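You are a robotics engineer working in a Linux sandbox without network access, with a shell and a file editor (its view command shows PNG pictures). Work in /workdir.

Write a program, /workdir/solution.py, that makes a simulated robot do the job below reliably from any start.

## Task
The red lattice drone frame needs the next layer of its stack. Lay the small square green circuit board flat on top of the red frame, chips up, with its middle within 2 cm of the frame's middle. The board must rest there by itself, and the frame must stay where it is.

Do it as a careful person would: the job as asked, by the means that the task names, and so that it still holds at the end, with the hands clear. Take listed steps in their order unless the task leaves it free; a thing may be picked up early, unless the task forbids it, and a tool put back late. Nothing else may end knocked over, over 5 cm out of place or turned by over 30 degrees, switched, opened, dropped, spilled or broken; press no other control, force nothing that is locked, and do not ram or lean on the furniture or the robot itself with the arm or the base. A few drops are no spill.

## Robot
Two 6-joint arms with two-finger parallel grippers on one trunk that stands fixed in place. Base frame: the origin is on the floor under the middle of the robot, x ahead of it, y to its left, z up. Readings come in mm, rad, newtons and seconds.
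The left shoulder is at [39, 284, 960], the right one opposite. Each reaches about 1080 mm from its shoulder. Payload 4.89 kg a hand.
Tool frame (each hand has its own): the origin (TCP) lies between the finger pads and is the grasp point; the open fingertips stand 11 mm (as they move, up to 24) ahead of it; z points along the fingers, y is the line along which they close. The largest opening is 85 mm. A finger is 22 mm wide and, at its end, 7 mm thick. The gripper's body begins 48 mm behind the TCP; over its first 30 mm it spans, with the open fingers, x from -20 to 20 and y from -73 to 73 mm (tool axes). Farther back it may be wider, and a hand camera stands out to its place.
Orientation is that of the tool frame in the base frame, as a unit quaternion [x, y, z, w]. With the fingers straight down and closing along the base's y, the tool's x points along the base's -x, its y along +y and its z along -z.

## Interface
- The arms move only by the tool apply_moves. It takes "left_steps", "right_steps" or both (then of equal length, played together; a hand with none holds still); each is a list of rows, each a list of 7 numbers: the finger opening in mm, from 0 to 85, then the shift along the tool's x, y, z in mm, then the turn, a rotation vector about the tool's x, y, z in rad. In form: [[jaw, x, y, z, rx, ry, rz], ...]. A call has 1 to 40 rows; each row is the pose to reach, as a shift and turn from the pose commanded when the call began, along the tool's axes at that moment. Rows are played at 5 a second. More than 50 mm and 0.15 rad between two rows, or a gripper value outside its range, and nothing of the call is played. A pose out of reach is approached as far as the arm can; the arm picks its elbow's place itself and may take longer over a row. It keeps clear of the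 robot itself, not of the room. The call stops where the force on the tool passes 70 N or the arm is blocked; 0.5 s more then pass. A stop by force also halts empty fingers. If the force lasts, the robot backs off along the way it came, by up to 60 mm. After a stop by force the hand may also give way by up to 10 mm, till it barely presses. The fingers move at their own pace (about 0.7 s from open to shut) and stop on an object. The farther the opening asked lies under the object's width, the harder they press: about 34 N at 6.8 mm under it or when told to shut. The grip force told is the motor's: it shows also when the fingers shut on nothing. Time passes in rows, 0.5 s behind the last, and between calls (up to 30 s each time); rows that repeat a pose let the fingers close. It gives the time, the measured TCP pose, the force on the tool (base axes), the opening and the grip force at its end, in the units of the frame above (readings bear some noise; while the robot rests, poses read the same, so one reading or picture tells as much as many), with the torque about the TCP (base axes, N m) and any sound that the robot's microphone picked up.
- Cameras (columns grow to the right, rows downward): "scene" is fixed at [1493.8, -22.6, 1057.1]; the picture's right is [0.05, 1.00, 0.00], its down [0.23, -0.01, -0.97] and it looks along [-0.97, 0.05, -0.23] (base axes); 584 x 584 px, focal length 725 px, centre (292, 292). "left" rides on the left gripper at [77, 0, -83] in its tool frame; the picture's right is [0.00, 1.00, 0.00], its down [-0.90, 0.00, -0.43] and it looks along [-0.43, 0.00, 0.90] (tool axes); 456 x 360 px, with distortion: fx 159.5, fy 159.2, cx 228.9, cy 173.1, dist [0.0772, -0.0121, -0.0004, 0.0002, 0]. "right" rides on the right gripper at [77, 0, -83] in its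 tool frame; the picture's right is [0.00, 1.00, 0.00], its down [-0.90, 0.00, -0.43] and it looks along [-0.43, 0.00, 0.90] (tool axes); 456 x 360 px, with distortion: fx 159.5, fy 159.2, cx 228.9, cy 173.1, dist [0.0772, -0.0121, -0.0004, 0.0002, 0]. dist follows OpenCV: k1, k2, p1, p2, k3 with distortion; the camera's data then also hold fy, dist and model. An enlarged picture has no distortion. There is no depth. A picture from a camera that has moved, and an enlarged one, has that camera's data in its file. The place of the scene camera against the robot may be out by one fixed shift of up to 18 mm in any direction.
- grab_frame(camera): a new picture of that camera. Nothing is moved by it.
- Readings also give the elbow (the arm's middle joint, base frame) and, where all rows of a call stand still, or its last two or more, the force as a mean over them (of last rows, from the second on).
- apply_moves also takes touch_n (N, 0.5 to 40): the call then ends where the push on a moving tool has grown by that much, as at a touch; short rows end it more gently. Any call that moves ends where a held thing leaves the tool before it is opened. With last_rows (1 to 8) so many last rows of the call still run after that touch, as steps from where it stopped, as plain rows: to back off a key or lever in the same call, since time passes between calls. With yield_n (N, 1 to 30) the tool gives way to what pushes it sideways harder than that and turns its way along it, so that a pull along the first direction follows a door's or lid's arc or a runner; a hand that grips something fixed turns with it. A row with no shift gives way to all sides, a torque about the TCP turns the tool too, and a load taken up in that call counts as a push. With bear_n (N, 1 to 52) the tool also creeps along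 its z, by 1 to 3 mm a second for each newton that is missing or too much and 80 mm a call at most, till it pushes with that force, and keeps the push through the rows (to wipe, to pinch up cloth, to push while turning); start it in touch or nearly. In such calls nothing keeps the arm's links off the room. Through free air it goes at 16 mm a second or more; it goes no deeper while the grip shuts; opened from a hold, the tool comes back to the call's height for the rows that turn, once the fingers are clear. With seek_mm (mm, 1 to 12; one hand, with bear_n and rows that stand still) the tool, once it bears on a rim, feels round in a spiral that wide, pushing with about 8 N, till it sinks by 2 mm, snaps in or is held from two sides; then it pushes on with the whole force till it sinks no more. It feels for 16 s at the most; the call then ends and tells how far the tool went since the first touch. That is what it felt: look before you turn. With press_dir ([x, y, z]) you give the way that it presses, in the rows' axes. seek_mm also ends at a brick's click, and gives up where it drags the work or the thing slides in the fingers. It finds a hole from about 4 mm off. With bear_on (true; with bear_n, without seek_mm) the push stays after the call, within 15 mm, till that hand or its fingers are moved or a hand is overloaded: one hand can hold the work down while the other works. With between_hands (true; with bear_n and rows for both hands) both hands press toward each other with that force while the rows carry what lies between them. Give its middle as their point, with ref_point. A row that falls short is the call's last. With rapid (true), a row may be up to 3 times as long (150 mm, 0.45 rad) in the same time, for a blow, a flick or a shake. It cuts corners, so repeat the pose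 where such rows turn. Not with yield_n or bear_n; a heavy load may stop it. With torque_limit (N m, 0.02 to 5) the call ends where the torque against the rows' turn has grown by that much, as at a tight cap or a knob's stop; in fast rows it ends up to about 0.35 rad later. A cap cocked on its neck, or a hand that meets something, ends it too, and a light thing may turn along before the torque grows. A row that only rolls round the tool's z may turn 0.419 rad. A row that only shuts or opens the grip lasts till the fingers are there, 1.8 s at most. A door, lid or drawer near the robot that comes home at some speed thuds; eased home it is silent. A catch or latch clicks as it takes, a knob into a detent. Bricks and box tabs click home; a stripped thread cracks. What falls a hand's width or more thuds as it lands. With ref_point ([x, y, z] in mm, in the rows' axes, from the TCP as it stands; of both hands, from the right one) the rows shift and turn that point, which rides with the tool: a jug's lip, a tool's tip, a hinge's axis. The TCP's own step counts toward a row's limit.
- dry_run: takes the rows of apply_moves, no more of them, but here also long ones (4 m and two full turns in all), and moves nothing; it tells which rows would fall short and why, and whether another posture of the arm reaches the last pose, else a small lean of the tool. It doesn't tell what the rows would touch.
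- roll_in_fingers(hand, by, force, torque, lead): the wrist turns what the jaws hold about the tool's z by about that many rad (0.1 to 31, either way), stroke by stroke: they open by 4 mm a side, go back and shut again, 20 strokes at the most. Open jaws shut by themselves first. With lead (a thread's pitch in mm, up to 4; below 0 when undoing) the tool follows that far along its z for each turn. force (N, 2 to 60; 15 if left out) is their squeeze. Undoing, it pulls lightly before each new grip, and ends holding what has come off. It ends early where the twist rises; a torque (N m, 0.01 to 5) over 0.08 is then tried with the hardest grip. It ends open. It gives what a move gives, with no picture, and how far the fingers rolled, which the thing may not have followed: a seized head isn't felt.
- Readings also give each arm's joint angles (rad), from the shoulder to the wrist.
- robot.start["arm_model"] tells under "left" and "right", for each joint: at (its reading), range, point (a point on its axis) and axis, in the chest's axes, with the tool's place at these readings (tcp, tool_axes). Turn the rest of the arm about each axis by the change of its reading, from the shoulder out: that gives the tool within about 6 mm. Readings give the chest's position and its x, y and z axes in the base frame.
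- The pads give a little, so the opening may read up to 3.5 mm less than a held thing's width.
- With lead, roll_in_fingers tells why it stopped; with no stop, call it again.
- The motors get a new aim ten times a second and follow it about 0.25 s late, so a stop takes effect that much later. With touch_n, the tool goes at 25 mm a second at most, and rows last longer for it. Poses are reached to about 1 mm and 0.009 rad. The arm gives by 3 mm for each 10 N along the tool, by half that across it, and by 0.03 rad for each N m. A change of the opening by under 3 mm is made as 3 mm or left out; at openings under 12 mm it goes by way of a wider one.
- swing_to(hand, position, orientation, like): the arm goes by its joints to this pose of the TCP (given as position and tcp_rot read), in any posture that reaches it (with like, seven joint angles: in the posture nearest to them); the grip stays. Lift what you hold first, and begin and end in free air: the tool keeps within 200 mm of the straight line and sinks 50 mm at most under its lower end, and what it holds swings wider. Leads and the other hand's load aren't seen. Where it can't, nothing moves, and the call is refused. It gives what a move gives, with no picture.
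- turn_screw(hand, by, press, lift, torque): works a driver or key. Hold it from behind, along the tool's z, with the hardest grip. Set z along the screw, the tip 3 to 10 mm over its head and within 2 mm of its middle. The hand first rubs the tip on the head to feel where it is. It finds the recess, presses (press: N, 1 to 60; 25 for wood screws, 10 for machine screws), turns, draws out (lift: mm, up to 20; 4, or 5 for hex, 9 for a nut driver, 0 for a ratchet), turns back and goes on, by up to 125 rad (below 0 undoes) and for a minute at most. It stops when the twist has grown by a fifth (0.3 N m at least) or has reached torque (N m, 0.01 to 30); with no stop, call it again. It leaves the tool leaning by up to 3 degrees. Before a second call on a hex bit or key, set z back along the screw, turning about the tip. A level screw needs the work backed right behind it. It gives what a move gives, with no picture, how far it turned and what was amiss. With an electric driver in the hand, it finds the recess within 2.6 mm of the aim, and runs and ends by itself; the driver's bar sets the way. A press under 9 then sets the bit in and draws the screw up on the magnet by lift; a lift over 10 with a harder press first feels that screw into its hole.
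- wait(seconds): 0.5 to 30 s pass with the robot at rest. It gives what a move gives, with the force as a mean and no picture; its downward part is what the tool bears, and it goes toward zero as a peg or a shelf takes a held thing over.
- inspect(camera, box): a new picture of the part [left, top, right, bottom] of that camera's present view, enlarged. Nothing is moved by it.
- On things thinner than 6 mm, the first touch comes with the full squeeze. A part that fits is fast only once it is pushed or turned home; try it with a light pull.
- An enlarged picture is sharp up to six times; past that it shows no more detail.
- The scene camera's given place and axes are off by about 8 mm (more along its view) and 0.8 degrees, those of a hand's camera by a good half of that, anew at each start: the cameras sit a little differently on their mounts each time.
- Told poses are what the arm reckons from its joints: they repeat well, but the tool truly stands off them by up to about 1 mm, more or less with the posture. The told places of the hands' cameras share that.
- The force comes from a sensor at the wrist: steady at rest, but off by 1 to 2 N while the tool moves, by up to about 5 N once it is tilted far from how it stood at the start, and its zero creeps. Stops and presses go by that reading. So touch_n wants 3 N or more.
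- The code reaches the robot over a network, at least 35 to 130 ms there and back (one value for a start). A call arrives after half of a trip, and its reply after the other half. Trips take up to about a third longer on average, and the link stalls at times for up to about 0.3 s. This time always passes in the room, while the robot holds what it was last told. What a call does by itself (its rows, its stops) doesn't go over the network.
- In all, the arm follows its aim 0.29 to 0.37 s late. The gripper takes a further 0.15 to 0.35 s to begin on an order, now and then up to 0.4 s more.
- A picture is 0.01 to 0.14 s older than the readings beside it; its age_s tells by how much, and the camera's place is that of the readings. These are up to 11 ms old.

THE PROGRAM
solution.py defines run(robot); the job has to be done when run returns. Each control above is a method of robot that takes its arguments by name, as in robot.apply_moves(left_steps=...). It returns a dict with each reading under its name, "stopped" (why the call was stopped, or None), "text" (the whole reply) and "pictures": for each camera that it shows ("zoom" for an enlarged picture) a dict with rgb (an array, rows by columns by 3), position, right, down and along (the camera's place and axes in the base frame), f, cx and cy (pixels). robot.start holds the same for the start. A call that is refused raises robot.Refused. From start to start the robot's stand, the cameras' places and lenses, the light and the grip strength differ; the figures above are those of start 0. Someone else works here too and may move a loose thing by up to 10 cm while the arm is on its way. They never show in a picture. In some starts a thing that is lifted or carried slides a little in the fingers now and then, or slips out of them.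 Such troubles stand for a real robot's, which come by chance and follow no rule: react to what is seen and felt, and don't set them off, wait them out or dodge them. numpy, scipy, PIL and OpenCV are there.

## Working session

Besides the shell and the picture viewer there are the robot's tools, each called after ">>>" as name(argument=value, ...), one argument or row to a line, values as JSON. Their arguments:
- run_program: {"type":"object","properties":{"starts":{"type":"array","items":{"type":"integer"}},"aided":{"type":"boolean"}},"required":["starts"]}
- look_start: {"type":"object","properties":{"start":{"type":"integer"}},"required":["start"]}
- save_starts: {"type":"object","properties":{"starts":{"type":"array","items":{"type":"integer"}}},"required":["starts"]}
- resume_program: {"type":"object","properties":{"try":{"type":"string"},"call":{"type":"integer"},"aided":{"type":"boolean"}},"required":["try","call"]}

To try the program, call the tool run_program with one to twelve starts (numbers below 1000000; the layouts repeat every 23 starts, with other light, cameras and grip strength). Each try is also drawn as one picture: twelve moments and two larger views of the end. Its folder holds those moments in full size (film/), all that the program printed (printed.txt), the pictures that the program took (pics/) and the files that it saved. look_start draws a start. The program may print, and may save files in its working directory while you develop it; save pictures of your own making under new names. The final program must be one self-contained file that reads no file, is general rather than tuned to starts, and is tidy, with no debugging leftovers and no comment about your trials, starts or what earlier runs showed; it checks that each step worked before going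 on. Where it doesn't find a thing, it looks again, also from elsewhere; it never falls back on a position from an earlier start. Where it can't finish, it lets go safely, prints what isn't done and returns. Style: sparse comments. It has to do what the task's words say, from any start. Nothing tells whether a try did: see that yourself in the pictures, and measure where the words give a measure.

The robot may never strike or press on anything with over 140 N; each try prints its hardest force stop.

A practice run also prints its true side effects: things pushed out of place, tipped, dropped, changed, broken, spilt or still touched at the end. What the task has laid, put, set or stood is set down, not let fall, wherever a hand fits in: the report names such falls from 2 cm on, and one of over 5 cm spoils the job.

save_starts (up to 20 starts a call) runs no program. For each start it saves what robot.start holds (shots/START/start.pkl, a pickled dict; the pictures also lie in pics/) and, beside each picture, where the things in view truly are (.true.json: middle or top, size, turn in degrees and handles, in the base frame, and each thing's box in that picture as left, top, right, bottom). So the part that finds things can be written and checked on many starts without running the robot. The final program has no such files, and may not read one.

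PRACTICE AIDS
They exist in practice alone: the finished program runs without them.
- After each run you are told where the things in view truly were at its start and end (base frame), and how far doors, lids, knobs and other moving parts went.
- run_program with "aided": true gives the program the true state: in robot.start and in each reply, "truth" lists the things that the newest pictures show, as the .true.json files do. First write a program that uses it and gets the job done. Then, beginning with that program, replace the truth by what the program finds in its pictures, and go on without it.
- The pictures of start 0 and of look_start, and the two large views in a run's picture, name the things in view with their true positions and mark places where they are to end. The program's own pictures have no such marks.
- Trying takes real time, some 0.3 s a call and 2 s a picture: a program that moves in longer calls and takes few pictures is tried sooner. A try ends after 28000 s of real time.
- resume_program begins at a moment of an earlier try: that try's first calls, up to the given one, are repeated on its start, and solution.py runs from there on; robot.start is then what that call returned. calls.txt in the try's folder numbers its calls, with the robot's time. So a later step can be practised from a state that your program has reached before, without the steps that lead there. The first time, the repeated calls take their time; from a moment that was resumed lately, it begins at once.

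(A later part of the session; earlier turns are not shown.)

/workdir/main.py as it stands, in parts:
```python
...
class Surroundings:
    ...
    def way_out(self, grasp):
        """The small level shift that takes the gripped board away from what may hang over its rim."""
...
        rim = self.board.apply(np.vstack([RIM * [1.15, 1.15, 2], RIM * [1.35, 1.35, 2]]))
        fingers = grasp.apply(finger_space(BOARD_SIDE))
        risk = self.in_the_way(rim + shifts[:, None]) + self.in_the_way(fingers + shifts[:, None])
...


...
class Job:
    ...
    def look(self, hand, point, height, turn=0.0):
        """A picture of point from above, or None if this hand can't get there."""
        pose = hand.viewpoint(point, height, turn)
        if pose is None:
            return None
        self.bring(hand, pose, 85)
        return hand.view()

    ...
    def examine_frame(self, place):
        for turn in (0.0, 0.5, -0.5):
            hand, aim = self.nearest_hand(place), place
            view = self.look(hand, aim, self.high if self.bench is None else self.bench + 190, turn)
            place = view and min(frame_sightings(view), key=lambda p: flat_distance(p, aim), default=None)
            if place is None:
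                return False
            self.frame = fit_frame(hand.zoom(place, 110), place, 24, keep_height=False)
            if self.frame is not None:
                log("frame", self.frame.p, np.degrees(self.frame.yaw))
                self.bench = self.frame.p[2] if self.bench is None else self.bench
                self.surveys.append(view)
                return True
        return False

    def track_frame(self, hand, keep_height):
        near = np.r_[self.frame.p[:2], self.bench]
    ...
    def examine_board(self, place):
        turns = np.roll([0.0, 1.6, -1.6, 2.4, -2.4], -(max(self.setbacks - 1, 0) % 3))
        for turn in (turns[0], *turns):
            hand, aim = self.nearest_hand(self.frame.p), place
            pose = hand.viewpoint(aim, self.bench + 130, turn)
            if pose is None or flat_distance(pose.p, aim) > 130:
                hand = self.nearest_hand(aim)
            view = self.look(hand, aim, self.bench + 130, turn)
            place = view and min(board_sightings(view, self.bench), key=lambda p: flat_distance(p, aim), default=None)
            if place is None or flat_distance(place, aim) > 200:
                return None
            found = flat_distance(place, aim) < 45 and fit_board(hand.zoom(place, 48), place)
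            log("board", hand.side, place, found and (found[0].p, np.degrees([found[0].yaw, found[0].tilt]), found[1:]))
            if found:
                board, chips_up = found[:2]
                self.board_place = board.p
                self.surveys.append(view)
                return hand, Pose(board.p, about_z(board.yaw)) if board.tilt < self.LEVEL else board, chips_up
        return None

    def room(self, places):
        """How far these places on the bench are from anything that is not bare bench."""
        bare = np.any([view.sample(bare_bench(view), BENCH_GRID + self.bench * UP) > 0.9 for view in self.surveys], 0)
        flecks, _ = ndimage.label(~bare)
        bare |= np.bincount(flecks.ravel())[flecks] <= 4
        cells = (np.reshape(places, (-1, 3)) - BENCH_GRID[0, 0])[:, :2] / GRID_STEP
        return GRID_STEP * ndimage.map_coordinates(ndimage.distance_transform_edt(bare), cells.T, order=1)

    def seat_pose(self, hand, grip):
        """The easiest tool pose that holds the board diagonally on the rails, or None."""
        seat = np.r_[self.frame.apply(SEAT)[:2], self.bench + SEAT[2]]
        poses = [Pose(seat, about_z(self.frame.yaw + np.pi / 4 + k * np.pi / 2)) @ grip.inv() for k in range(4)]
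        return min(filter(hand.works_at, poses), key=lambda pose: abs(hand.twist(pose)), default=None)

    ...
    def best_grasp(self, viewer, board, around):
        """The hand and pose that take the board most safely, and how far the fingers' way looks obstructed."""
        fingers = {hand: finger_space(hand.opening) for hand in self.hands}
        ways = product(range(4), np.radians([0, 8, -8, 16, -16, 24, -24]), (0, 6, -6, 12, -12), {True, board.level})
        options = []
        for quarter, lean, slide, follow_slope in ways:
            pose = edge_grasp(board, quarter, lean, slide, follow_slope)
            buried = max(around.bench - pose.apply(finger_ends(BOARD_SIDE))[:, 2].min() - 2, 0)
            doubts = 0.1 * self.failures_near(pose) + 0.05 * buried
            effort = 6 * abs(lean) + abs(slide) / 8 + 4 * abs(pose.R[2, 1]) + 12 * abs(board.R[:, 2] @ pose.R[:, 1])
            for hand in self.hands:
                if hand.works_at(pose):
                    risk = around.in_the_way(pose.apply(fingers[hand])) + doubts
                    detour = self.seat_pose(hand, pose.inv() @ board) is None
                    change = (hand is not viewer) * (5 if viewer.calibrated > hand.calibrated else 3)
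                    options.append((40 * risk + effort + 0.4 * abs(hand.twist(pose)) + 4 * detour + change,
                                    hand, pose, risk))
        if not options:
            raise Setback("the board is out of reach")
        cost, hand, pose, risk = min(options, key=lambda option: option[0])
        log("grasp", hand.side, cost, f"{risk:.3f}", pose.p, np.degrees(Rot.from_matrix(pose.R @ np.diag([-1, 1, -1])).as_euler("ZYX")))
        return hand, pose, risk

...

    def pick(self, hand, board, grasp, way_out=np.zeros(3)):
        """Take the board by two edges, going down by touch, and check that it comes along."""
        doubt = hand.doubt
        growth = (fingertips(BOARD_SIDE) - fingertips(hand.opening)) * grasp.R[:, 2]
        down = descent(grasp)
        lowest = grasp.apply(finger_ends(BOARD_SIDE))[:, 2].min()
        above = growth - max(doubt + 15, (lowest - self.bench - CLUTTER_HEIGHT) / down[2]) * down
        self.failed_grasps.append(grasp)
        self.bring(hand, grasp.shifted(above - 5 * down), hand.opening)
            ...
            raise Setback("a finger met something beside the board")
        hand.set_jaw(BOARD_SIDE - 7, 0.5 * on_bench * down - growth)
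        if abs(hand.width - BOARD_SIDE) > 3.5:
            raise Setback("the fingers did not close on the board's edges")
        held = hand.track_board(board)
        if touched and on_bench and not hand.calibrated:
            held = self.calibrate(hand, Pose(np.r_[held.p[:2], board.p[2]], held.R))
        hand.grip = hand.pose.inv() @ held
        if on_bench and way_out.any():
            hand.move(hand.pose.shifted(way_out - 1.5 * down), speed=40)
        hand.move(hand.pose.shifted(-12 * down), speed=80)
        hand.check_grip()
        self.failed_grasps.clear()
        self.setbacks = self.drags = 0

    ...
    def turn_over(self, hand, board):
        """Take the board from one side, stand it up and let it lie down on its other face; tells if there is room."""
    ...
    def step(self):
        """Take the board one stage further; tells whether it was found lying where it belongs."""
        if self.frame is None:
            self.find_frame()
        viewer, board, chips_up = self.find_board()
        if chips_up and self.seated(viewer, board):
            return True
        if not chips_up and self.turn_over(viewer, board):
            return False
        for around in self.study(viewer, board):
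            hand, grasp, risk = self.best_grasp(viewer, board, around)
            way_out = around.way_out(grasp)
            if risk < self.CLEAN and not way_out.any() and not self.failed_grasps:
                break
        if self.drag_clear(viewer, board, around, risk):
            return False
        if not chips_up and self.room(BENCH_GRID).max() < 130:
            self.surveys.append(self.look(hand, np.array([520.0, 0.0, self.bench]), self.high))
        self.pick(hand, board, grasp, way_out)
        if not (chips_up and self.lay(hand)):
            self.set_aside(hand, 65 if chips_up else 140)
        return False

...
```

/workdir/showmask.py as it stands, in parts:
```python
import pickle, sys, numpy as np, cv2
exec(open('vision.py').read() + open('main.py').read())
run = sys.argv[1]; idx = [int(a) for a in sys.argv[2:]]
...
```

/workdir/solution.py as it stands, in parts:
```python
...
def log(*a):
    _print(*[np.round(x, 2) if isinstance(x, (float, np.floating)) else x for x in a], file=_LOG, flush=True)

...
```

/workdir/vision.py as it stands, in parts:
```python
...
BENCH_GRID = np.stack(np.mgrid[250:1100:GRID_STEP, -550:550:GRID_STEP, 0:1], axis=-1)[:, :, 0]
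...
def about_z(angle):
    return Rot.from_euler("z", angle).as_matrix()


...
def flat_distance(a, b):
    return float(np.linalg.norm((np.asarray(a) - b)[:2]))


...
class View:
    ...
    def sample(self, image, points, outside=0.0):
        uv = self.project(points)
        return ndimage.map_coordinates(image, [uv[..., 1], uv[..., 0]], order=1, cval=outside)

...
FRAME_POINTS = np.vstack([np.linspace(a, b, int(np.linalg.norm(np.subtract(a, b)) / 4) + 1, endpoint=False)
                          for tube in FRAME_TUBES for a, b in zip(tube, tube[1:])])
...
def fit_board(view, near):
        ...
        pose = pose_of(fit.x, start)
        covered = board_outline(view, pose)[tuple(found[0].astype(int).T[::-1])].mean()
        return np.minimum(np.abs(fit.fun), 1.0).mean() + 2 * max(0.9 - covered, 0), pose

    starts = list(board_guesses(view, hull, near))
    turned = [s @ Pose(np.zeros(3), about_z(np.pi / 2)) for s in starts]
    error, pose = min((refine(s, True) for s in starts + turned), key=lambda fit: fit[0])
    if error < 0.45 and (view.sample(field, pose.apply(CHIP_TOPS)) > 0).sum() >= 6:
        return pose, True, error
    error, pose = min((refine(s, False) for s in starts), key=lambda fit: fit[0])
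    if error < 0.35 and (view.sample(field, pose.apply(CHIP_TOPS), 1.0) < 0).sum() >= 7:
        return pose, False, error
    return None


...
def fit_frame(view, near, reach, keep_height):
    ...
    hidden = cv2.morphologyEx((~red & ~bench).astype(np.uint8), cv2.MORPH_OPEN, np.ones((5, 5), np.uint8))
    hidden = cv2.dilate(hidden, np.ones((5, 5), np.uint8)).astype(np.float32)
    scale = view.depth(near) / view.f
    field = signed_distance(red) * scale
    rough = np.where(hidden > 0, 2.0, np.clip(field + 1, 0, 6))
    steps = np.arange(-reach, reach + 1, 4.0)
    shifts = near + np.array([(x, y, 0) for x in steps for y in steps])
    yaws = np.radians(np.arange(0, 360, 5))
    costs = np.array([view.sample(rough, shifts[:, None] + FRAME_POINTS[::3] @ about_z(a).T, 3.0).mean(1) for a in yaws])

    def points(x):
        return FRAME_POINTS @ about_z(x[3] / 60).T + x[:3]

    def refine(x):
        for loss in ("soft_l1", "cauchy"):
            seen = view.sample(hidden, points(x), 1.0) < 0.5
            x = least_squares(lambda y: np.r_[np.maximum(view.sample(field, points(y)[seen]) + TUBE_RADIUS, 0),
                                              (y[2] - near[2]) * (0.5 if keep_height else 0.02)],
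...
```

>>> run_program(
  starts=[0,2,4,9],
  aided=true,
)

```text
start 0: the program ran to its end; ended at 401 s after 233 calls; force stops 0; side effects: none; picture: runs/020_start0/film.png
truly, at the start (base frame, mm): speed controller board middle [820.0, -200.0, 753.0], turned 0.0 degrees; red printed frame middle [875.0, 121.0, 769.0], turned 0.0 degrees; hex driver middle [535.0, 221.0, 759.0], turned 92.0 degrees; nut driver middle [500.0, 202.0, 759.0], turned 86.0 degrees; hex driver middle [570.0, 231.0, 759.0], turned 88.0 degrees; black case lid middle [653.0, -191.0, 761.0], turned to 180.0 degrees (shut 0.0, open 180.0); nut tray middle [525.0, 370.0, 758.0], turned 0.0 degrees; black case zip middle [627.0, 21.0, 770.0], slid to 0.0 (shut 0.0, open 98.0); kitchen scale tare button middle [508.0, 453.0, 769.0], slid to -0.0 (shut 0.0, open 2.0); rolled wrist strap middle [702.0, -99.0, 762.0], turned -6.0 degrees; grey case zip middle [782.0, 235.0, 771.0], slid to -0.0 (shut 0.0, open 143.0); black case middle [675.0, -55.0, 766.0], turned -6.0 degrees; failed print middle [771.0, 120.0, 757.0], turned 0.0 degrees; record button middle [735.0, 24.0, 771.0], slid to -0.0 (shut 0.0, open 2.0); action camera middle [732.0, 34.0, 762.0], turned -20.0 degrees; kitchen scale middle [570.0, 495.0, 759.0], turned -90.0 degrees
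truly, at the end (base frame, mm): speed controller board middle [868.0, 129.0, 791.0], turned 46.0 degrees; red printed frame middle [874.0, 127.0, 769.0], turned 1.0 degrees; kitchen scale middle [570.0, 495.0, 759.0], turned -90.0 degrees; nut tray middle [525.0, 370.0, 758.0], turned 0.0 degrees; hex driver middle [570.0, 231.0, 759.0], turned 88.0 degrees; hex driver middle [535.0, 221.0, 759.0], turned 92.0 degrees; nut driver middle [500.0, 202.0, 759.0], turned 86.0 degrees; black case lid middle [653.0, -191.0, 761.0], turned to 180.0 degrees (shut 0.0, open 180.0); rear left ducted propeller middle [847.0, 360.0, 780.0], turned to 0.0 degrees (shut 0.0, open 360.0); grey case zip middle [782.0, 235.0, 771.0], slid to -0.0 (shut 0.0, open 143.0)
truly, parts that move: black case lid turns from 0 (shut) to 180 (open) degrees: 180 at the start, 180 to 180 on the way, 180 at the end; black case zip slides from 0 (shut) to 98 (open) mm: 0 at the start, 0 to 0 on the way, 0 at the end; kitchen scale tare button slides from 0 (shut) to 2 (open) mm: -0 at the start, -0 to -0 on the way, -0 at the end; grey case zip slides from 0 (shut) to 143 (open) mm: -0 at the start, -0 to -0 on the way, -0 at the end; record button slides from 0 (shut) to 2 (open) mm: -0 at the start, -0 to -0 on the way, -0 at the end; rear right ducted propeller turns from 0 (shut) to 360 (open) degrees: 0 at the start, 0 to 0 on the way, 0 at the end; front right ducted propeller turns from 0 (shut) to 360 (open) degrees: 0 at the start, 0 to 0 on the way, 0 at the end; front left yellow propeller turns from 0 (shut) to 360 (open) degrees: 0 at the start, 0 to 0 on the way, 0 at the end
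Done: the board lies on top of the frame.
Done: the board lies on top of the frame.
Done: the board lies on top of the frame.

start 2: the program ran to its end; ended at 327 s after 201 calls; force stops 0; side effects: none; picture: runs/020_start2/film.png
truly, at the start (base frame, mm): speed controller board middle [820.0, -150.0, 753.0], turned 0.0 degrees; red printed frame middle [875.0, 171.0, 769.0], turned 0.0 degrees; hex driver middle [570.0, 281.0, 759.0], turned 88.0 degrees; hex driver middle [535.0, 271.0, 759.0], turned 92.0 degrees; nut driver middle [500.0, 252.0, 759.0], turned 86.0 degrees; nut tray middle [525.0, 420.0, 758.0], turned 0.0 degrees; black case zip middle [627.0, 71.0, 770.0], slid to 0.0 (shut 0.0, open 98.0); grey case zip middle [782.0, 285.0, 771.0], slid to -0.0 (shut 0.0, open 143.0); failed print middle [771.0, 170.0, 757.0], turned 0.0 degrees; action camera middle [732.0, 84.0, 762.0], turned -20.0 degrees; kitchen scale tare button middle [508.0, 503.0, 769.0], slid to -0.0 (shut 0.0, open 2.0); rear right ducted propeller middle [846.0, 331.0, 780.0], turned to 0.0 degrees (shut 0.0, open 360.0); kitchen scale middle [570.0, 545.0, 759.0], turned -90.0 degrees; black case middle [675.0, -5.0, 766.0], turned -6.0 degrees; lens hood middle [704.0, 4.0, 765.0], turned -6.0 degrees; rear left ducted propeller middle [847.0, 410.0, 780.0], turned to 0.0 degrees (shut 0.0, open 360.0)
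truly, at the end (base frame, mm): speed controller board middle [869.0, 175.0, 791.0], turned 47.0 degrees; red printed frame middle [874.0, 173.0, 769.0], turned 2.0 degrees; nut tray middle [525.0, 420.0, 758.0], turned 0.0 degrees; kitchen scale middle [570.0, 545.0, 759.0], turned -90.0 degrees; flight battery middle [595.0, 680.0, 765.0], turned 90.0 degrees; flight battery middle [525.0, 700.0, 765.0], turned 90.0 degrees; hex driver middle [570.0, 281.0, 759.0], turned 88.0 degrees; hex driver middle [535.0, 271.0, 759.0], turned 92.0 degrees; nut driver middle [500.0, 252.0, 759.0], turned 86.0 degrees; flight battery middle [665.0, 720.0, 765.0], turned 90.0 degrees; grey case zip middle [782.0, 285.0, 771.0], slid to -0.0 (shut 0.0, open 143.0); rear left ducted propeller middle [847.0, 410.0, 780.0], turned to 0.0 degrees (shut 0.0, open 360.0); grey case lid middle [851.0, 557.0, 760.0], turned to 180.0 degrees (shut 0.0, open 180.0); rear right ducted propeller middle [846.0, 331.0, 780.0], turned to 0.0 degrees (shut 0.0, open 360.0); grey case middle [853.0, 378.0, 767.0], turned 1.0 degrees; black case lid middle [653.0, -141.0, 761.0], turned to 180.0 degrees (shut 0.0, open 180.0)
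truly, parts that move: black case zip slides from 0 (shut) to 98 (open) mm: 0 at the start, 0 to 0 on the way, 0 at the end; grey case zip slides from 0 (shut) to 143 (open) mm: -0 at the start, -0 to -0 on the way, -0 at the end; kitchen scale tare button slides from 0 (shut) to 2 (open) mm: -0 at the start, -0 to -0 on the way, -0 at the end; rear right ducted propeller turns from 0 (shut) to 360 (open) degrees: 0 at the start, 0 to 0 on the way, 0 at the end; rear left ducted propeller turns from 0 (shut) to 360 (open) degrees: 0 at the start, 0 to 0 on the way, 0 at the end; front right ducted propeller turns from 0 (shut) to 360 (open) degrees: 0 at the start, 0 to 0 on the way, 0 at the end; rear left motor turns from 0 (shut) to 360 (open) degrees: -0 at the start, -0 to -0 on the way, -0 at the end; front left yellow propeller turns from 0 (shut) to 360 (open) degrees: 0 at the start, 0 to 0 on the way, 0 at the end
Done: the board lies on top of the frame.
Done: the board lies on top of the frame.
Done: the board lies on top of the frame.

start 4: the program ran to its end; ended at 344 s after 215 calls; force stops 0; side effects: none; picture: runs/020_start4/film.png
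truly, at the start (base frame, mm): speed controller board middle [820.0, -100.0, 753.0], turned 0.0 degrees; red printed frame middle [875.0, 221.0, 769.0], turned 0.0 degrees; hex driver middle [570.0, 331.0, 759.0], turned 88.0 degrees; grey case zip middle [782.0, 335.0, 771.0], slid to -0.0 (shut 0.0, open 143.0); hex driver middle [535.0, 321.0, 759.0], turned 92.0 degrees; failed print middle [771.0, 220.0, 757.0], turned 0.0 degrees; black case lid middle [653.0, -91.0, 761.0], turned to 180.0 degrees (shut 0.0, open 180.0); black case zip middle [627.0, 121.0, 770.0], slid to 0.0 (shut 0.0, open 98.0); nut driver middle [500.0, 302.0, 759.0], turned 86.0 degrees; record button middle [735.0, 124.0, 771.0], slid to -0.0 (shut 0.0, open 2.0); rear right ducted propeller middle [846.0, 381.0, 780.0], turned to 0.0 degrees (shut 0.0, open 360.0); action camera middle [732.0, 134.0, 762.0], turned -20.0 degrees; ducted mini drone middle [869.0, 420.0, 783.0], turned -1.0 degrees; nut tray middle [525.0, 470.0, 758.0], turned 0.0 degrees; grey case middle [853.0, 428.0, 767.0], turned 1.0 degrees; front right ducted propeller middle [901.0, 381.0, 780.0], turned to 0.0 degrees (shut 0.0, open 360.0)
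truly, at the end (base frame, mm): speed controller board middle [869.0, 224.0, 791.0], turned 45.0 degrees; red printed frame middle [874.0, 223.0, 769.0], turned 0.0 degrees; hex driver middle [570.0, 331.0, 759.0], turned 88.0 degrees; hex driver middle [535.0, 321.0, 759.0], turned 92.0 degrees; grey case zip middle [782.0, 335.0, 771.0], slid to -0.0 (shut 0.0, open 143.0); rear left ducted propeller middle [847.0, 460.0, 780.0], turned to 0.0 degrees (shut 0.0, open 360.0); rear right ducted propeller middle [846.0, 381.0, 780.0], turned to 0.0 degrees (shut 0.0, open 360.0); grey case middle [853.0, 428.0, 767.0], turned 1.0 degrees; ducted mini drone middle [869.0, 420.0, 783.0], turned -1.0 degrees; failed print middle [771.0, 220.0, 757.0], turned 0.0 degrees; black case zip middle [627.0, 121.0, 770.0], slid to 0.0 (shut 0.0, open 98.0)
truly, parts that move: grey case zip slides from 0 (shut) to 143 (open) mm: -0 at the start, -0 to -0 on the way, -0 at the end; black case lid turns from 0 (shut) to 180 (open) degrees: 180 at the start, 180 to 180 on the way, 180 at the end; black case zip slides from 0 (shut) to 98 (open) mm: 0 at the start, 0 to 0 on the way, 0 at the end; record button slides from 0 (shut) to 2 (open) mm: -0 at the start, -0 to -0 on the way, -0 at the end; rear right ducted propeller turns from 0 (shut) to 360 (open) degrees: 0 at the start, 0 to 0 on the way, 0 at the end; front right ducted propeller turns from 0 (shut) to 360 (open) degrees: 0 at the start, 0 to 0 on the way, 0 at the end; rear left motor turns from 0 (shut) to 360 (open) degrees: -0 at the start, -0 to -0 on the way, -0 at the end; front left yellow propeller turns from 0 (shut) to 360 (open) degrees: 0 at the start, 0 to 0 on the way, 0 at the end
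Done: the board lies on top of the frame.
Done: the board lies on top of the frame.
Done: the board lies on top of the frame.

start 9: the program ran to its end; ended at 362 s after 219 calls; force stops 0; side effects: none; picture: runs/020_start9/film.png
truly, at the start (base frame, mm): speed controller board middle [820.0, -200.0, 753.0], turned 0.0 degrees; red printed frame middle [875.0, 121.0, 769.0], turned 0.0 degrees; grey case zip middle [782.0, 235.0, 771.0], slid to -0.0 (shut 0.0, open 143.0); rear right ducted propeller middle [846.0, 281.0, 780.0], turned to 0.0 degrees (shut 0.0, open 360.0); black case lid middle [653.0, -191.0, 761.0], turned to 180.0 degrees (shut 0.0, open 180.0); rear left ducted propeller middle [847.0, 360.0, 780.0], turned to 0.0 degrees (shut 0.0, open 360.0); ducted mini drone middle [869.0, 320.0, 783.0], turned -1.0 degrees; grey case middle [853.0, 328.0, 767.0], turned 1.0 degrees; front right ducted propeller middle [901.0, 281.0, 780.0], turned to 0.0 degrees (shut 0.0, open 360.0); hex driver middle [570.0, 231.0, 759.0], turned 88.0 degrees; front left ducted propeller middle [901.0, 359.0, 780.0], turned to 0.0 degrees (shut 0.0, open 360.0); failed print middle [771.0, 120.0, 757.0], turned 0.0 degrees; hex driver middle [535.0, 221.0, 759.0], turned 92.0 degrees; nut tray middle [525.0, 370.0, 758.0], turned 0.0 degrees; rolled wrist strap middle [702.0, -99.0, 762.0], turned -6.0 degrees; nut driver middle [500.0, 202.0, 759.0], turned 86.0 degrees
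truly, at the end (base frame, mm): speed controller board middle [868.0, 127.0, 791.0], turned -134.0 degrees; red printed frame middle [873.0, 126.0, 769.0], turned 0.0 degrees; kitchen scale tare button middle [508.0, 453.0, 769.0], slid to -0.0 (shut 0.0, open 2.0); kitchen scale middle [570.0, 495.0, 759.0], turned -90.0 degrees; nut tray middle [525.0, 370.0, 758.0], turned 0.0 degrees; flight battery middle [525.0, 650.0, 765.0], turned 90.0 degrees; flight battery middle [595.0, 630.0, 765.0], turned 90.0 degrees; hex driver middle [570.0, 231.0, 759.0], turned 88.0 degrees; hex driver middle [535.0, 221.0, 759.0], turned 92.0 degrees; nut driver middle [500.0, 202.0, 759.0], turned 86.0 degrees; black case lid middle [653.0, -191.0, 761.0], turned to 180.0 degrees (shut 0.0, open 180.0); grey case lid middle [851.0, 507.0, 760.0], turned to 180.0 degrees (shut 0.0, open 180.0); rear left ducted propeller middle [847.0, 360.0, 780.0], turned to 0.0 degrees (shut 0.0, open 360.0); grey case zip middle [782.0, 235.0, 771.0], slid to -0.0 (shut 0.0, open 143.0); grey case middle [853.0, 328.0, 767.0], turned 1.0 degrees; rear right ducted propeller middle [846.0, 281.0, 780.0], turned to 0.0 degrees (shut 0.0, open 360.0)
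truly, parts that move: grey case zip slides from 0 (shut) to 143 (open) mm: -0 at the start, -0 to -0 on the way, -0 at the end; rear right ducted propeller turns from 0 (shut) to 360 (open) degrees: 0 at the start, 0 to 0 on the way, 0 at the end; black case lid turns from 0 (shut) to 180 (open) degrees: 180 at the start, 180 to 180 on the way, 180 at the end; rear left ducted propeller turns from 0 (shut) to 360 (open) degrees: 0 at the start, 0 to 0 on the way, 0 at the end; front right ducted propeller turns from 0 (shut) to 360 (open) degrees: 0 at the start, 0 to 0 on the way, 0 at the end; front left ducted propeller turns from 0 (shut) to 360 (open) degrees: 0 at the start, 0 to 0 on the way, 0 at the end; kitchen scale tare button slides from 0 (shut) to 2 (open) mm: -0 at the start, -0 to -0 on the way, -0 at the end; front left yellow propeller turns from 0 (shut) to 360 (open) degrees: 0 at the start, 0 to 0 on the way, 0 at the end
Done: the board lies on top of the frame.
Done: the board lies on top of the frame.
Done: the board lies on top of the frame.
```

```bash
cd /workdir && python brief.py 020
```

```text
== 020_start0
   fake frame [-63.   4.   0.] OK | t=59.7 b=869 122 791 -45 1 red=875 121 769 0 0 ol=824 -78 762 0 2 fp=771 120 757 0 0
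   fake board [-56.   5.   0.] notwhere OK | t=221.8 b=867 126 791 -135 1 red=873 123 769 0 0 ol=824 -78 762 0 2 fp=771 120 757 0 0
   fake frame [-56.  12.   0.] OK | t=400.9 b=868 129 791 46 1 red=874 127 769 1 0 ol=824 -78 762 0 2 fp=771 120 757 0 0
== 020_start2
   fake frame [-93. -20.   0.] OK | t=57.4 b=870 173 791 -45 1 red=875 171 769 0 0 ol=824 -28 762 0 2 fp=771 170 757 0 0
   fake board [ -2. -72.   0.] noplace nudge OK | t=219.4 b=870 172 791 45 1 red=874 171 769 0 0 ol=824 -28 762 0 2 fp=771 170 757 0 0
   fake frame [ 51. -51.   0.] OK | t=326.5 b=869 175 791 47 1 red=874 173 769 2 0 ol=824 -28 762 0 2 fp=771 170 757 0 0
== 020_start4
   fake frame [-42. -61.   0.] OK | t=55.6 b=869 222 791 -44 1 red=875 221 769 0 0 ol=824 22 762 0 2 fp=771 220 757 0 0
   fake board [ -9. -94.   0.] noplace nudge OK | t=226.9 b=869 223 791 47 1 red=874 221 769 0 0 ol=824 22 762 0 2 fp=771 220 757 0 0
   fake frame [-81. -11.   0.] OK | t=344.2 b=869 224 791 45 1 red=874 223 769 0 0 ol=824 22 762 0 2 fp=771 220 757 0 0
== 020_start9
   fake frame [ 15. -56.   0.] OK | t=70.2 b=870 122 791 -45 1 red=875 121 769 0 0 ol=824 -78 762 0 2 fp=771 120 757 0 0
   fake board [-96. -18.   0.] notwhere nudge OK | t=243.7 b=869 126 791 -44 1 red=874 124 769 0 0 ol=824 -78 762 0 2 fp=771 120 757 0 0
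   fake frame [-80.  12.   0.] OK | t=361.6 b=868 127 791 -134 1 red=873 126 769 0 0 ol=824 -78 762 0 2 fp=771 120 757 0 0
```

```bash
cd /workdir && cp main.py main_v5.py && python - <<'EOF'
def edit(path, pairs):
    s = open(path).read()
    for a, b in pairs:
        assert s.count(a) == 1, (s.count(a), a)
        s = s.replace(a, b)
    open(path, 'w').write(s)

edit('vision.py', [
 ("        return pose, True, error\n", "        return pose, True\n"),
 ("        return pose, False, error\n", "        return pose, False\n"),
 ('''    costs = np.array([view.sample(rough, shifts[:, None] + FRAME_POINTS[::3] @ about_z(a).T, 3.0).mean(1) for a in yaws])
''', '''    costs = np.array([view.sample(rough, shifts[:, None] + FRAME_POINTS[::3] @ about_z(yaw).T, 3.0).mean(1)
                      for yaw in yaws])
'''),
])
edit('main.py', [
 ('''        log("way out", risk[len(risk) // 2], risk.min(), shifts[(120 * risk + np.linalg.norm(shifts, axis=1)).argmin()])
''', ''),
 ('''        cost, hand, pose, risk = min(options, key=lambda option: option[0])
        log("grasp", hand.side, cost, ''', '''        _, hand, pose, risk = min(options, key=lambda option: option[0])
        log("grasp", hand.side, _, '''),
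 ("                board, chips_up = found[:2]\n", "                board, chips_up = found\n"),
 ('''        if not chips_up and self.room(BENCH_GRID).max() < 130:
            self.surveys.append(self.look(hand, np.array([520.0, 0.0, self.bench]), self.high))
''', '''        if not chips_up and self.room(BENCH_GRID).max() < 130:
            self.survey(hand)
        log("way out", way_out)
'''),
 ('''    def seat_pose(self, hand, grip):''', '''    def survey(self, hand):
        """Look for bare bench straight ahead of the robot."""
        view = self.look(hand, np.array([520.0, 0.0, self.bench]), self.high)
        if view is not None:
            self.surveys.append(view)

    def seat_pose(self, hand, grip):'''),
 ('''            return True
        if not chips_up and self.turn_over(viewer, board):
''', '''            return True
        self.failed_grasps = [grasp for grasp in self.failed_grasps if flat_distance(grasp.p, board.p) < 35]
        if not chips_up and self.turn_over(viewer, board):
'''),
 ("def pick(self, hand, board, grasp, way_out=np.zeros(3)):", "def pick(self, hand, board, grasp, way_out=(0, 0, 0)):"),
 ("        if on_bench and way_out.any():\n", "        if on_bench and any(way_out):\n"),
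 ("if risk < self.CLEAN and not way_out.any() and", "if risk < self.CLEAN and not any(way_out) and"),
])
EOF
cat > build.py <<'EOF'
lines = (open('vision.py').read() + open('main.py').read()).splitlines(keepends=True)
open('solution.py', 'w').write(''.join(l for l in lines if not l.lstrip().startswith('log(')))
EOF
python build.py && wc solution.py && awk 'length > 120 {print FILENAME": "FNR": "length}' solution.py; grep -n 'log\b' solution.py; python -m pyflakes solution.py 2>&1 | head; sed -n 255,560p solution.py
```

```text
 1006  5758 49192 solution.py
python3.13: No module named pyflakes
    """Places on the bench where the picture shows a green patch of about the board's size."""
    for blob in blobs(green_mask(view), 8):
        place = view.on_plane(blob.mean(0), bench + BOARD_THICK)[0]
        size = diameter(view.rays(blob) @ view.axes) * view.depth(place)
        if 18 < size < 85 and np.linalg.norm(place - view.origin) < 3000:
            yield place


def frame_sightings(view):
    """Rough places of large, open red shapes, ranged by their apparent size."""
    for blob in blobs(red_mask(view), 150):
        hull = cv2.convexHull(blob)
        if len(blob) < 0.85 * cv2.contourArea(hull):
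            rays = view.rays(hull)
            depth = FRAME_SPAN / diameter(rays @ view.axes)
            yield view.origin + (rays.min(0) + rays.max(0)) / 2 * depth - 12 * UP


def fit_frame(view, near, reach, keep_height):
    """Pose of the frame within reach of near, or None. What the hand and the board hide is left out."""
    red = red_mask(view)
    r, g, b = view.channels()
    bench = (r > g - 5) & (r > 0.4 * np.percentile(r, 85)) & ((r - b > 0.3 * r) | (r > 200))
    hidden = cv2.morphologyEx((~red & ~bench).astype(np.uint8), cv2.MORPH_OPEN, np.ones((5, 5), np.uint8))
    hidden = cv2.dilate(hidden, np.ones((5, 5), np.uint8)).astype(np.float32)
    scale = view.depth(near) / view.f
    field = signed_distance(red) * scale
    rough = np.where(hidden > 0, 2.0, np.clip(field + 1, 0, 6))
    steps = np.arange(-reach, reach + 1, 4.0)
    shifts = near + np.array([(x, y, 0) for x in steps for y in steps])
    yaws = np.radians(np.arange(0, 360, 5))
    costs = np.array([view.sample(rough, shifts[:, None] + FRAME_POINTS[::3] @ about_z(yaw).T, 3.0).mean(1)
                      for yaw in yaws])

    def points(x):
        return FRAME_POINTS @ about_z(x[3] / 60).T + x[:3]

    def refine(x):
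        for loss in ("soft_l1", "cauchy"):
            seen = view.sample(hidden, points(x), 1.0) < 0.5
            x = least_squares(lambda y: np.r_[np.maximum(view.sample(field, points(y)[seen]) + TUBE_RADIUS, 0),
                                              (y[2] - near[2]) * (0.5 if keep_height else 0.02)],
                              x, loss=loss, x_scale=1.0, max_nfev=30).x
        seen = view.sample(hidden, points(x), 1.0) < 0.5
        on_red = view.sample(field, points(x)[seen]) < -0.3
        return on_red.sum() - 3 * (~on_red).sum(), on_red.sum() / max(seen.sum(), 1), seen.mean(), x

    best = np.argsort(costs.min(1))[:6]
    _, share, seen, x = max((refine(np.r_[shifts[costs[i].argmin()], 60 * yaws[i]]) for i in best), key=lambda f: f[0])
    fits = share > 0.85 and seen > 0.3 and abs(x[2] - near[2]) < (15 if keep_height else 70)
    return Pose(x[:3], about_z(x[3] / 60)) if fits else None


def bare_bench(view):
    """Where the picture shows smooth wood and nothing on it."""
    r, g, b = view.channels()
    bright = np.percentile(r, 97)
    hue = (g > b - 8) & (r - g < 0.38 * r) & ((r - g > 0.2 * (r - b)) | (r > 238))
    wood = hue & (r > np.where(r - b > 0.48 * r, 0.42, 0.75) * bright)
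    edges = np.max([ndimage.gaussian_gradient_magnitude(c, 1.0) for c in (r, g, b)], axis=0)
    return (wood & (edges < 0.035 * r)).astype(np.float32)


class Surroundings:
    """The space round the board, in cells; a cell is solid until a picture shows the bench or the board through it."""
    RADIUS = 120.0
    CELL = np.array([2.0, 2.0, 4.0])

    def __init__(self, board, bench):
        self.board, self.bench = board, bench
        self.corner = np.r_[board.p[:2] - self.RADIUS, bench + 2]
        shape = (np.array([2 * self.RADIUS, 2 * self.RADIUS, CLUTTER_HEIGHT]) / self.CELL).astype(int)
        self.solid = np.ones(shape, bool)
        self.covered = self.solid.copy()

    def carve(self, view):
        green = ndimage.binary_fill_holes(ndimage.binary_closing(green_mask(view), iterations=2))
        board = ndimage.binary_dilation(green, iterations=8) * board_outline(view, self.board)
        cells = self.corner + np.stack(np.indices(self.solid.shape), axis=-1) * self.CELL
        self.solid &= view.sample(np.maximum(bare_bench(view), board), cells) < 0.5
        self.covered = np.logical_or.accumulate(self.solid[..., ::-1], axis=2)[..., ::-1]

    def lookup(self, cells, points):
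        index = np.moveaxis((points - self.corner) / self.CELL, -1, 0)
        below_top = points[..., 2] < self.bench + CLUTTER_HEIGHT
        return ndimage.map_coordinates(cells, index, order=0, mode="nearest") & below_top

    def in_the_way(self, points):
        """The share of these points that can't be reached from above."""
        return self.lookup(self.covered, points).mean(-1)

    def struck(self, points):
        """The share of these points that lie in something low."""
        return self.lookup(self.solid[..., :3].any(2, keepdims=True), points).mean(-1)

    def way_out(self, grasp):
        """The small level shift that takes the gripped board away from what may hang over its rim."""
        shifts = np.array([(x, y, 0.0) for x, y in product(range(-12, 13, 6), repeat=2)])
        rim = self.board.apply(np.vstack([RIM * [1.15, 1.15, 2], RIM * [1.35, 1.35, 2]]))
        fingers = grasp.apply(finger_space(BOARD_SIDE))
        risk = self.in_the_way(rim + shifts[:, None]) + self.in_the_way(fingers + shifts[:, None])
        return shifts[(120 * risk + np.linalg.norm(shifts, axis=1)).argmin()]


class Setback(Exception):
    """A step did not work; the job goes on from what is seen next."""


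def fingertips(opening):
    """How far the fingertips stand ahead of the TCP at this opening."""
    return np.interp(opening, [0, 30, 42, 50, 60, 70, 85], [24.1, 23.7, 22.8, 21.4, 19.1, 16.4, 11.1])


def finger_ends(opening):
    """Corners of the end faces of both fingers, in the tool frame."""
    return np.array([(x, side * (opening / 2 + y), fingertips(opening))
                     for side in (-1, 1) for x in (-11, 11) for y in (0, 7)])


def finger_space(opening):
    """Points that fill the ends of both fingers, with a small margin, in the tool frame."""
    return np.array([(x, side * (opening / 2 + y * thickness), fingertips(opening) - back)
                     for side in (-1, 1) for x in np.linspace(-12, 12, 9) for y in np.linspace(0, 1, 4)
                     for back, thickness in ((0, 8.5), (20, 13))])


def pointing_down(heading):
    """Tool axes with the fingers down and the hand camera looking along this heading."""
    return about_z(heading) @ np.diag([-1.0, 1.0, -1.0])


def heading_of(pose):
    return Pose(pose.p, pose.R @ pointing_down(0)).yaw


def lean_of(pose):
    """The rotation vector that swings the fingers from straight down to where they point."""
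    return Rot.from_matrix(pose.R @ pointing_down(heading_of(pose)).T).as_rotvec()


def descent(pose):
    """The way down that keeps the fingers beside what lies between them."""
    return unit(pose.R[2, 1] * pose.R[:, 1] - UP)


def edge_grasp(board, quarter, lean, slide, follow_slope):
    """Tool pose with the closed fingertips level with the underside of two opposite edges of the board."""
    along, across, normal = (board.R @ about_z(quarter * np.pi / 2)).T
    closing = across if follow_slope else unit(np.cross(UP, along))
    down = unit(closing[2] * closing - UP)
    R = np.column_stack([np.cross(closing, down), closing, down]) @ about_y(lean)
    corner = [-9 * np.clip(normal @ R[:, 0] / 0.35, -1, 1), 0, fingertips(BOARD_SIDE)]
    return Pose(board.p + slide * along + BOARD_SIDE / 2 * abs(normal @ closing) * down - R @ corner, R)


class Hand:
    def __init__(self, job, side):
        self.job, self.robot, self.side = job, job.robot, side
        start = self.robot.start
        model = start["arm_model"][side]
        points, axes = np.array(model["point"], float), np.array(model["axis"], float)
        self.base = np.array(start["chest position"], float) + points[0] @ np.array(start["chest axes"], float)
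        across = np.eye(3) - np.outer(axes[1], axes[1])
        self.length = sum(np.linalg.norm(across @ (points[b] - points[a])) for a, b in ((1, 3), (3, 4)))
        self.offset = (points[5] - points[0]) @ axes[1]
        self.tool = (model["tcp"] - points[5]) @ model["tool_axes"][2]
        self.wrist = np.linalg.norm(np.cross(model["tcp"] - points[5], model["tool_axes"][2]))
        view = View(start["pictures"][side])
        self.mount = self.pose.inv() @ Pose(view.origin, view.axes)
        self.camera_shift = np.zeros(3)
        self.calibrated = False
        self.jaw = 85.0
        self.parked = False
        self.grip = None

    @property
    def pose(self):
        last = self.job.last
        return Pose(np.array(last[self.side + "_position"], float),
                    Rot.from_quat(last[self.side + "_tcp_rot"]).as_matrix())

    @property
    def width(self):
        return self.job.last[self.side + "_grip_width"]

    @property
    def opening(self):
        """How wide the fingers go round the board: wider while the camera's place is in doubt."""
        return OPENING if self.calibrated else OPENING + 14

    @property
    def doubt(self):
        """How far the heights that the camera tells may be out."""
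        return 2.5 if self.calibrated else 20.0

    def heading_to(self, point):
        return np.arctan2(point[1] - self.base[1], point[0] - self.base[0])

    def twist(self, pose):
        """How far the tool is rolled from its easiest direction."""
        return wrap(heading_of(pose) - self.heading_to(pose.p))

    def between(self, a, b, share):
        """A pose on the straight way from a to b: the fingers swing the short way, the wrist rolls within its range."""
        turn = self.twist(b) + self.heading_to(b.p) - self.twist(a) - self.heading_to(a.p)
        lean = Rot.from_rotvec(lean_of(a) + share * (lean_of(b) - lean_of(a))).as_matrix()
        return Pose(a.p + share * (b.p - a.p), lean @ pointing_down(heading_of(a) + share * turn))

    def reaches(self, pose):
        """Whether the arm gets to this pose with its elbow still bent and its wrist well above the fingers."""
        wrist = pose.p - self.tool * pose.R[:, 2] - self.base
        out = np.sqrt(max(wrist[0] ** 2 + wrist[1] ** 2 - self.offset ** 2, 0))
        fingers = about_z(np.arctan2(self.offset, out) - np.arctan2(wrist[1], wrist[0])) @ pose.R[:, 2]
        pitch = np.arctan2(fingers[0], -fingers[2])
        span = np.hypot(out - self.wrist * np.cos(pitch), wrist[2] - self.wrist * np.sin(pitch))
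        rise = -self.tool * pose.R[2, 2] - self.wrist * np.sin(pitch)
        return 0.3 * self.length < span < 0.99 * self.length and rise > 100 and abs(self.twist(pose)) < 2.6

    def works_at(self, pose):
        """Whether the hand can come down to this pose with its body and camera clear of low clutter."""
        upright = -pose.R[2, 2] > np.cos(np.radians(40)) and -pose.R[2, 0] < np.sin(np.radians(27))
        above = pose.shifted((self.job.travel_height() - pose.p[2]) * UP)
        return upright and self.reaches(pose) and self.reaches(above)

    def step_to(self, goal):
        way = self.pose.inv() @ goal
        return np.r_[way.p, Rot.from_matrix(way.R).as_rotvec()]

    def rows(self, poses):
        return [[self.jaw, *self.step_to(pose).tolist()] for pose in poses]

    def can_follow(self, poses):
        return "short" not in self.robot.dry_run(**{self.side + "_steps": self.rows(poses)})["text"]

    def play(self, goal, shares, jaw=None, **options):
        """Go the given shares of the straight way to goal; tells whether the call was stopped."""
        self.jaw = self.jaw if jaw is None else float(jaw)
        self.parked = False
        rows = self.rows(self.between(self.pose, goal, share) for share in shares)
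        self.job.last = self.robot.apply_moves(**{self.side + "_steps": rows}, **options)
        if self.grip is not None and self.width < BOARD_SIDE - 4.5:
            self.grip = None
            self.job.board_place = np.r_[self.pose.p[:2], self.job.bench]
            raise Setback("the board left the fingers")
        return self.job.last["stopped"] is not None

    def move(self, goal, jaw=None, speed=220.0):
        step = self.step_to(goal)
        seconds = max(np.linalg.norm(step[:3]) / speed, np.linalg.norm(step[3:]) / 0.65)
        t = np.linspace(0, 1, int(np.clip(np.ceil(5 * 1.6 * seconds), 2, 38)) + 1)[1:]
        if self.play(goal, [*(0.5 - 0.5 * np.cos(np.pi * t)), 1.0], jaw) or not alike(self.pose, goal, 8, 0.08):
            raise Setback(f"the {self.side} hand did not get to its place")

    def route(self, goal, height):
        """Poses that lead to goal, with the sideways part at or above this height."""
        start, end = (pose.shifted(max(height - pose.p[2], 0) * UP) for pose in (self.pose, goal))
        middle = self.between(start, end, 0.5)
        halfway = [middle] * int(abs(wrap(heading_of(middle) - heading_of(start))) > 1.1)
        return [start] * int(self.pose.p[2] < height - 2) + halfway + [end] + [goal] * int(goal.p[2] < height - 2)

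    def travel(self, goal, height, jaw=None, speed=220.0):
        for pose in self.route(goal, height):
            self.move(pose, jaw if self.pose.p[2] > height - 4 else None, speed)

    def feel(self, way):
        """Go slowly this way until something is touched; tells whether it was."""
        rows = int(np.clip(np.linalg.norm(way) / 2.5, 2, 40))
        return self.play(self.pose.shifted(way), np.linspace(0, 1, rows + 1)[1:], touch_n=4.0)

    def set_jaw(self, jaw, shift=(0, 0, 0)):
        self.play(self.pose.shifted(shift), [0.5, 1, 1, 1, 1, 1], jaw)

    def let_go(self):
        self.job.board_place = (self.pose @ self.grip).p
        self.grip = None
        self.set_jaw(OPENING + 2)

    def corrected(self, pic):
        view = View(pic)
        view.origin = view.origin + self.pose.R @ self.camera_shift
        return view

    def view(self):
        return self.corrected(self.robot.grab_frame(camera=self.side)["pictures"][self.side])

    def zoom(self, point, radius):
        """An enlarged picture of what lies within radius of point."""
        view = View(self.robot.start["pictures"][self.side])
        camera = self.pose @ self.mount.shifted(self.camera_shift)
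        view.origin, view.axes = camera.p, camera.R
        half = np.clip(radius * view.f / max(view.depth(point), 50.0), 20, view.size.min() / 2)
        centre = np.clip(view.project(point), half, view.size - half)
        box = [int(v) for v in np.r_[centre - half, centre + half]]
        return self.corrected(self.robot.inspect(camera=self.side, box=box)["pictures"]["zoom"])

    def viewpoint(self, point, height, turn):
        """A pose at this height, within reach, from which the camera looks at point."""
        heading = self.heading_to(point)
        back = 0.48 * (height + 83 - point[2]) - 77
        pose = Pose(np.r_[point[:2], height] - about_z(heading + turn)[:, 0] * back, pointing_down(heading + turn))
        for _ in range(25):
            if self.reaches(pose):
                return pose
            pose = pose.shifted(-10 * about_z(heading)[:, 0])
        return None
```

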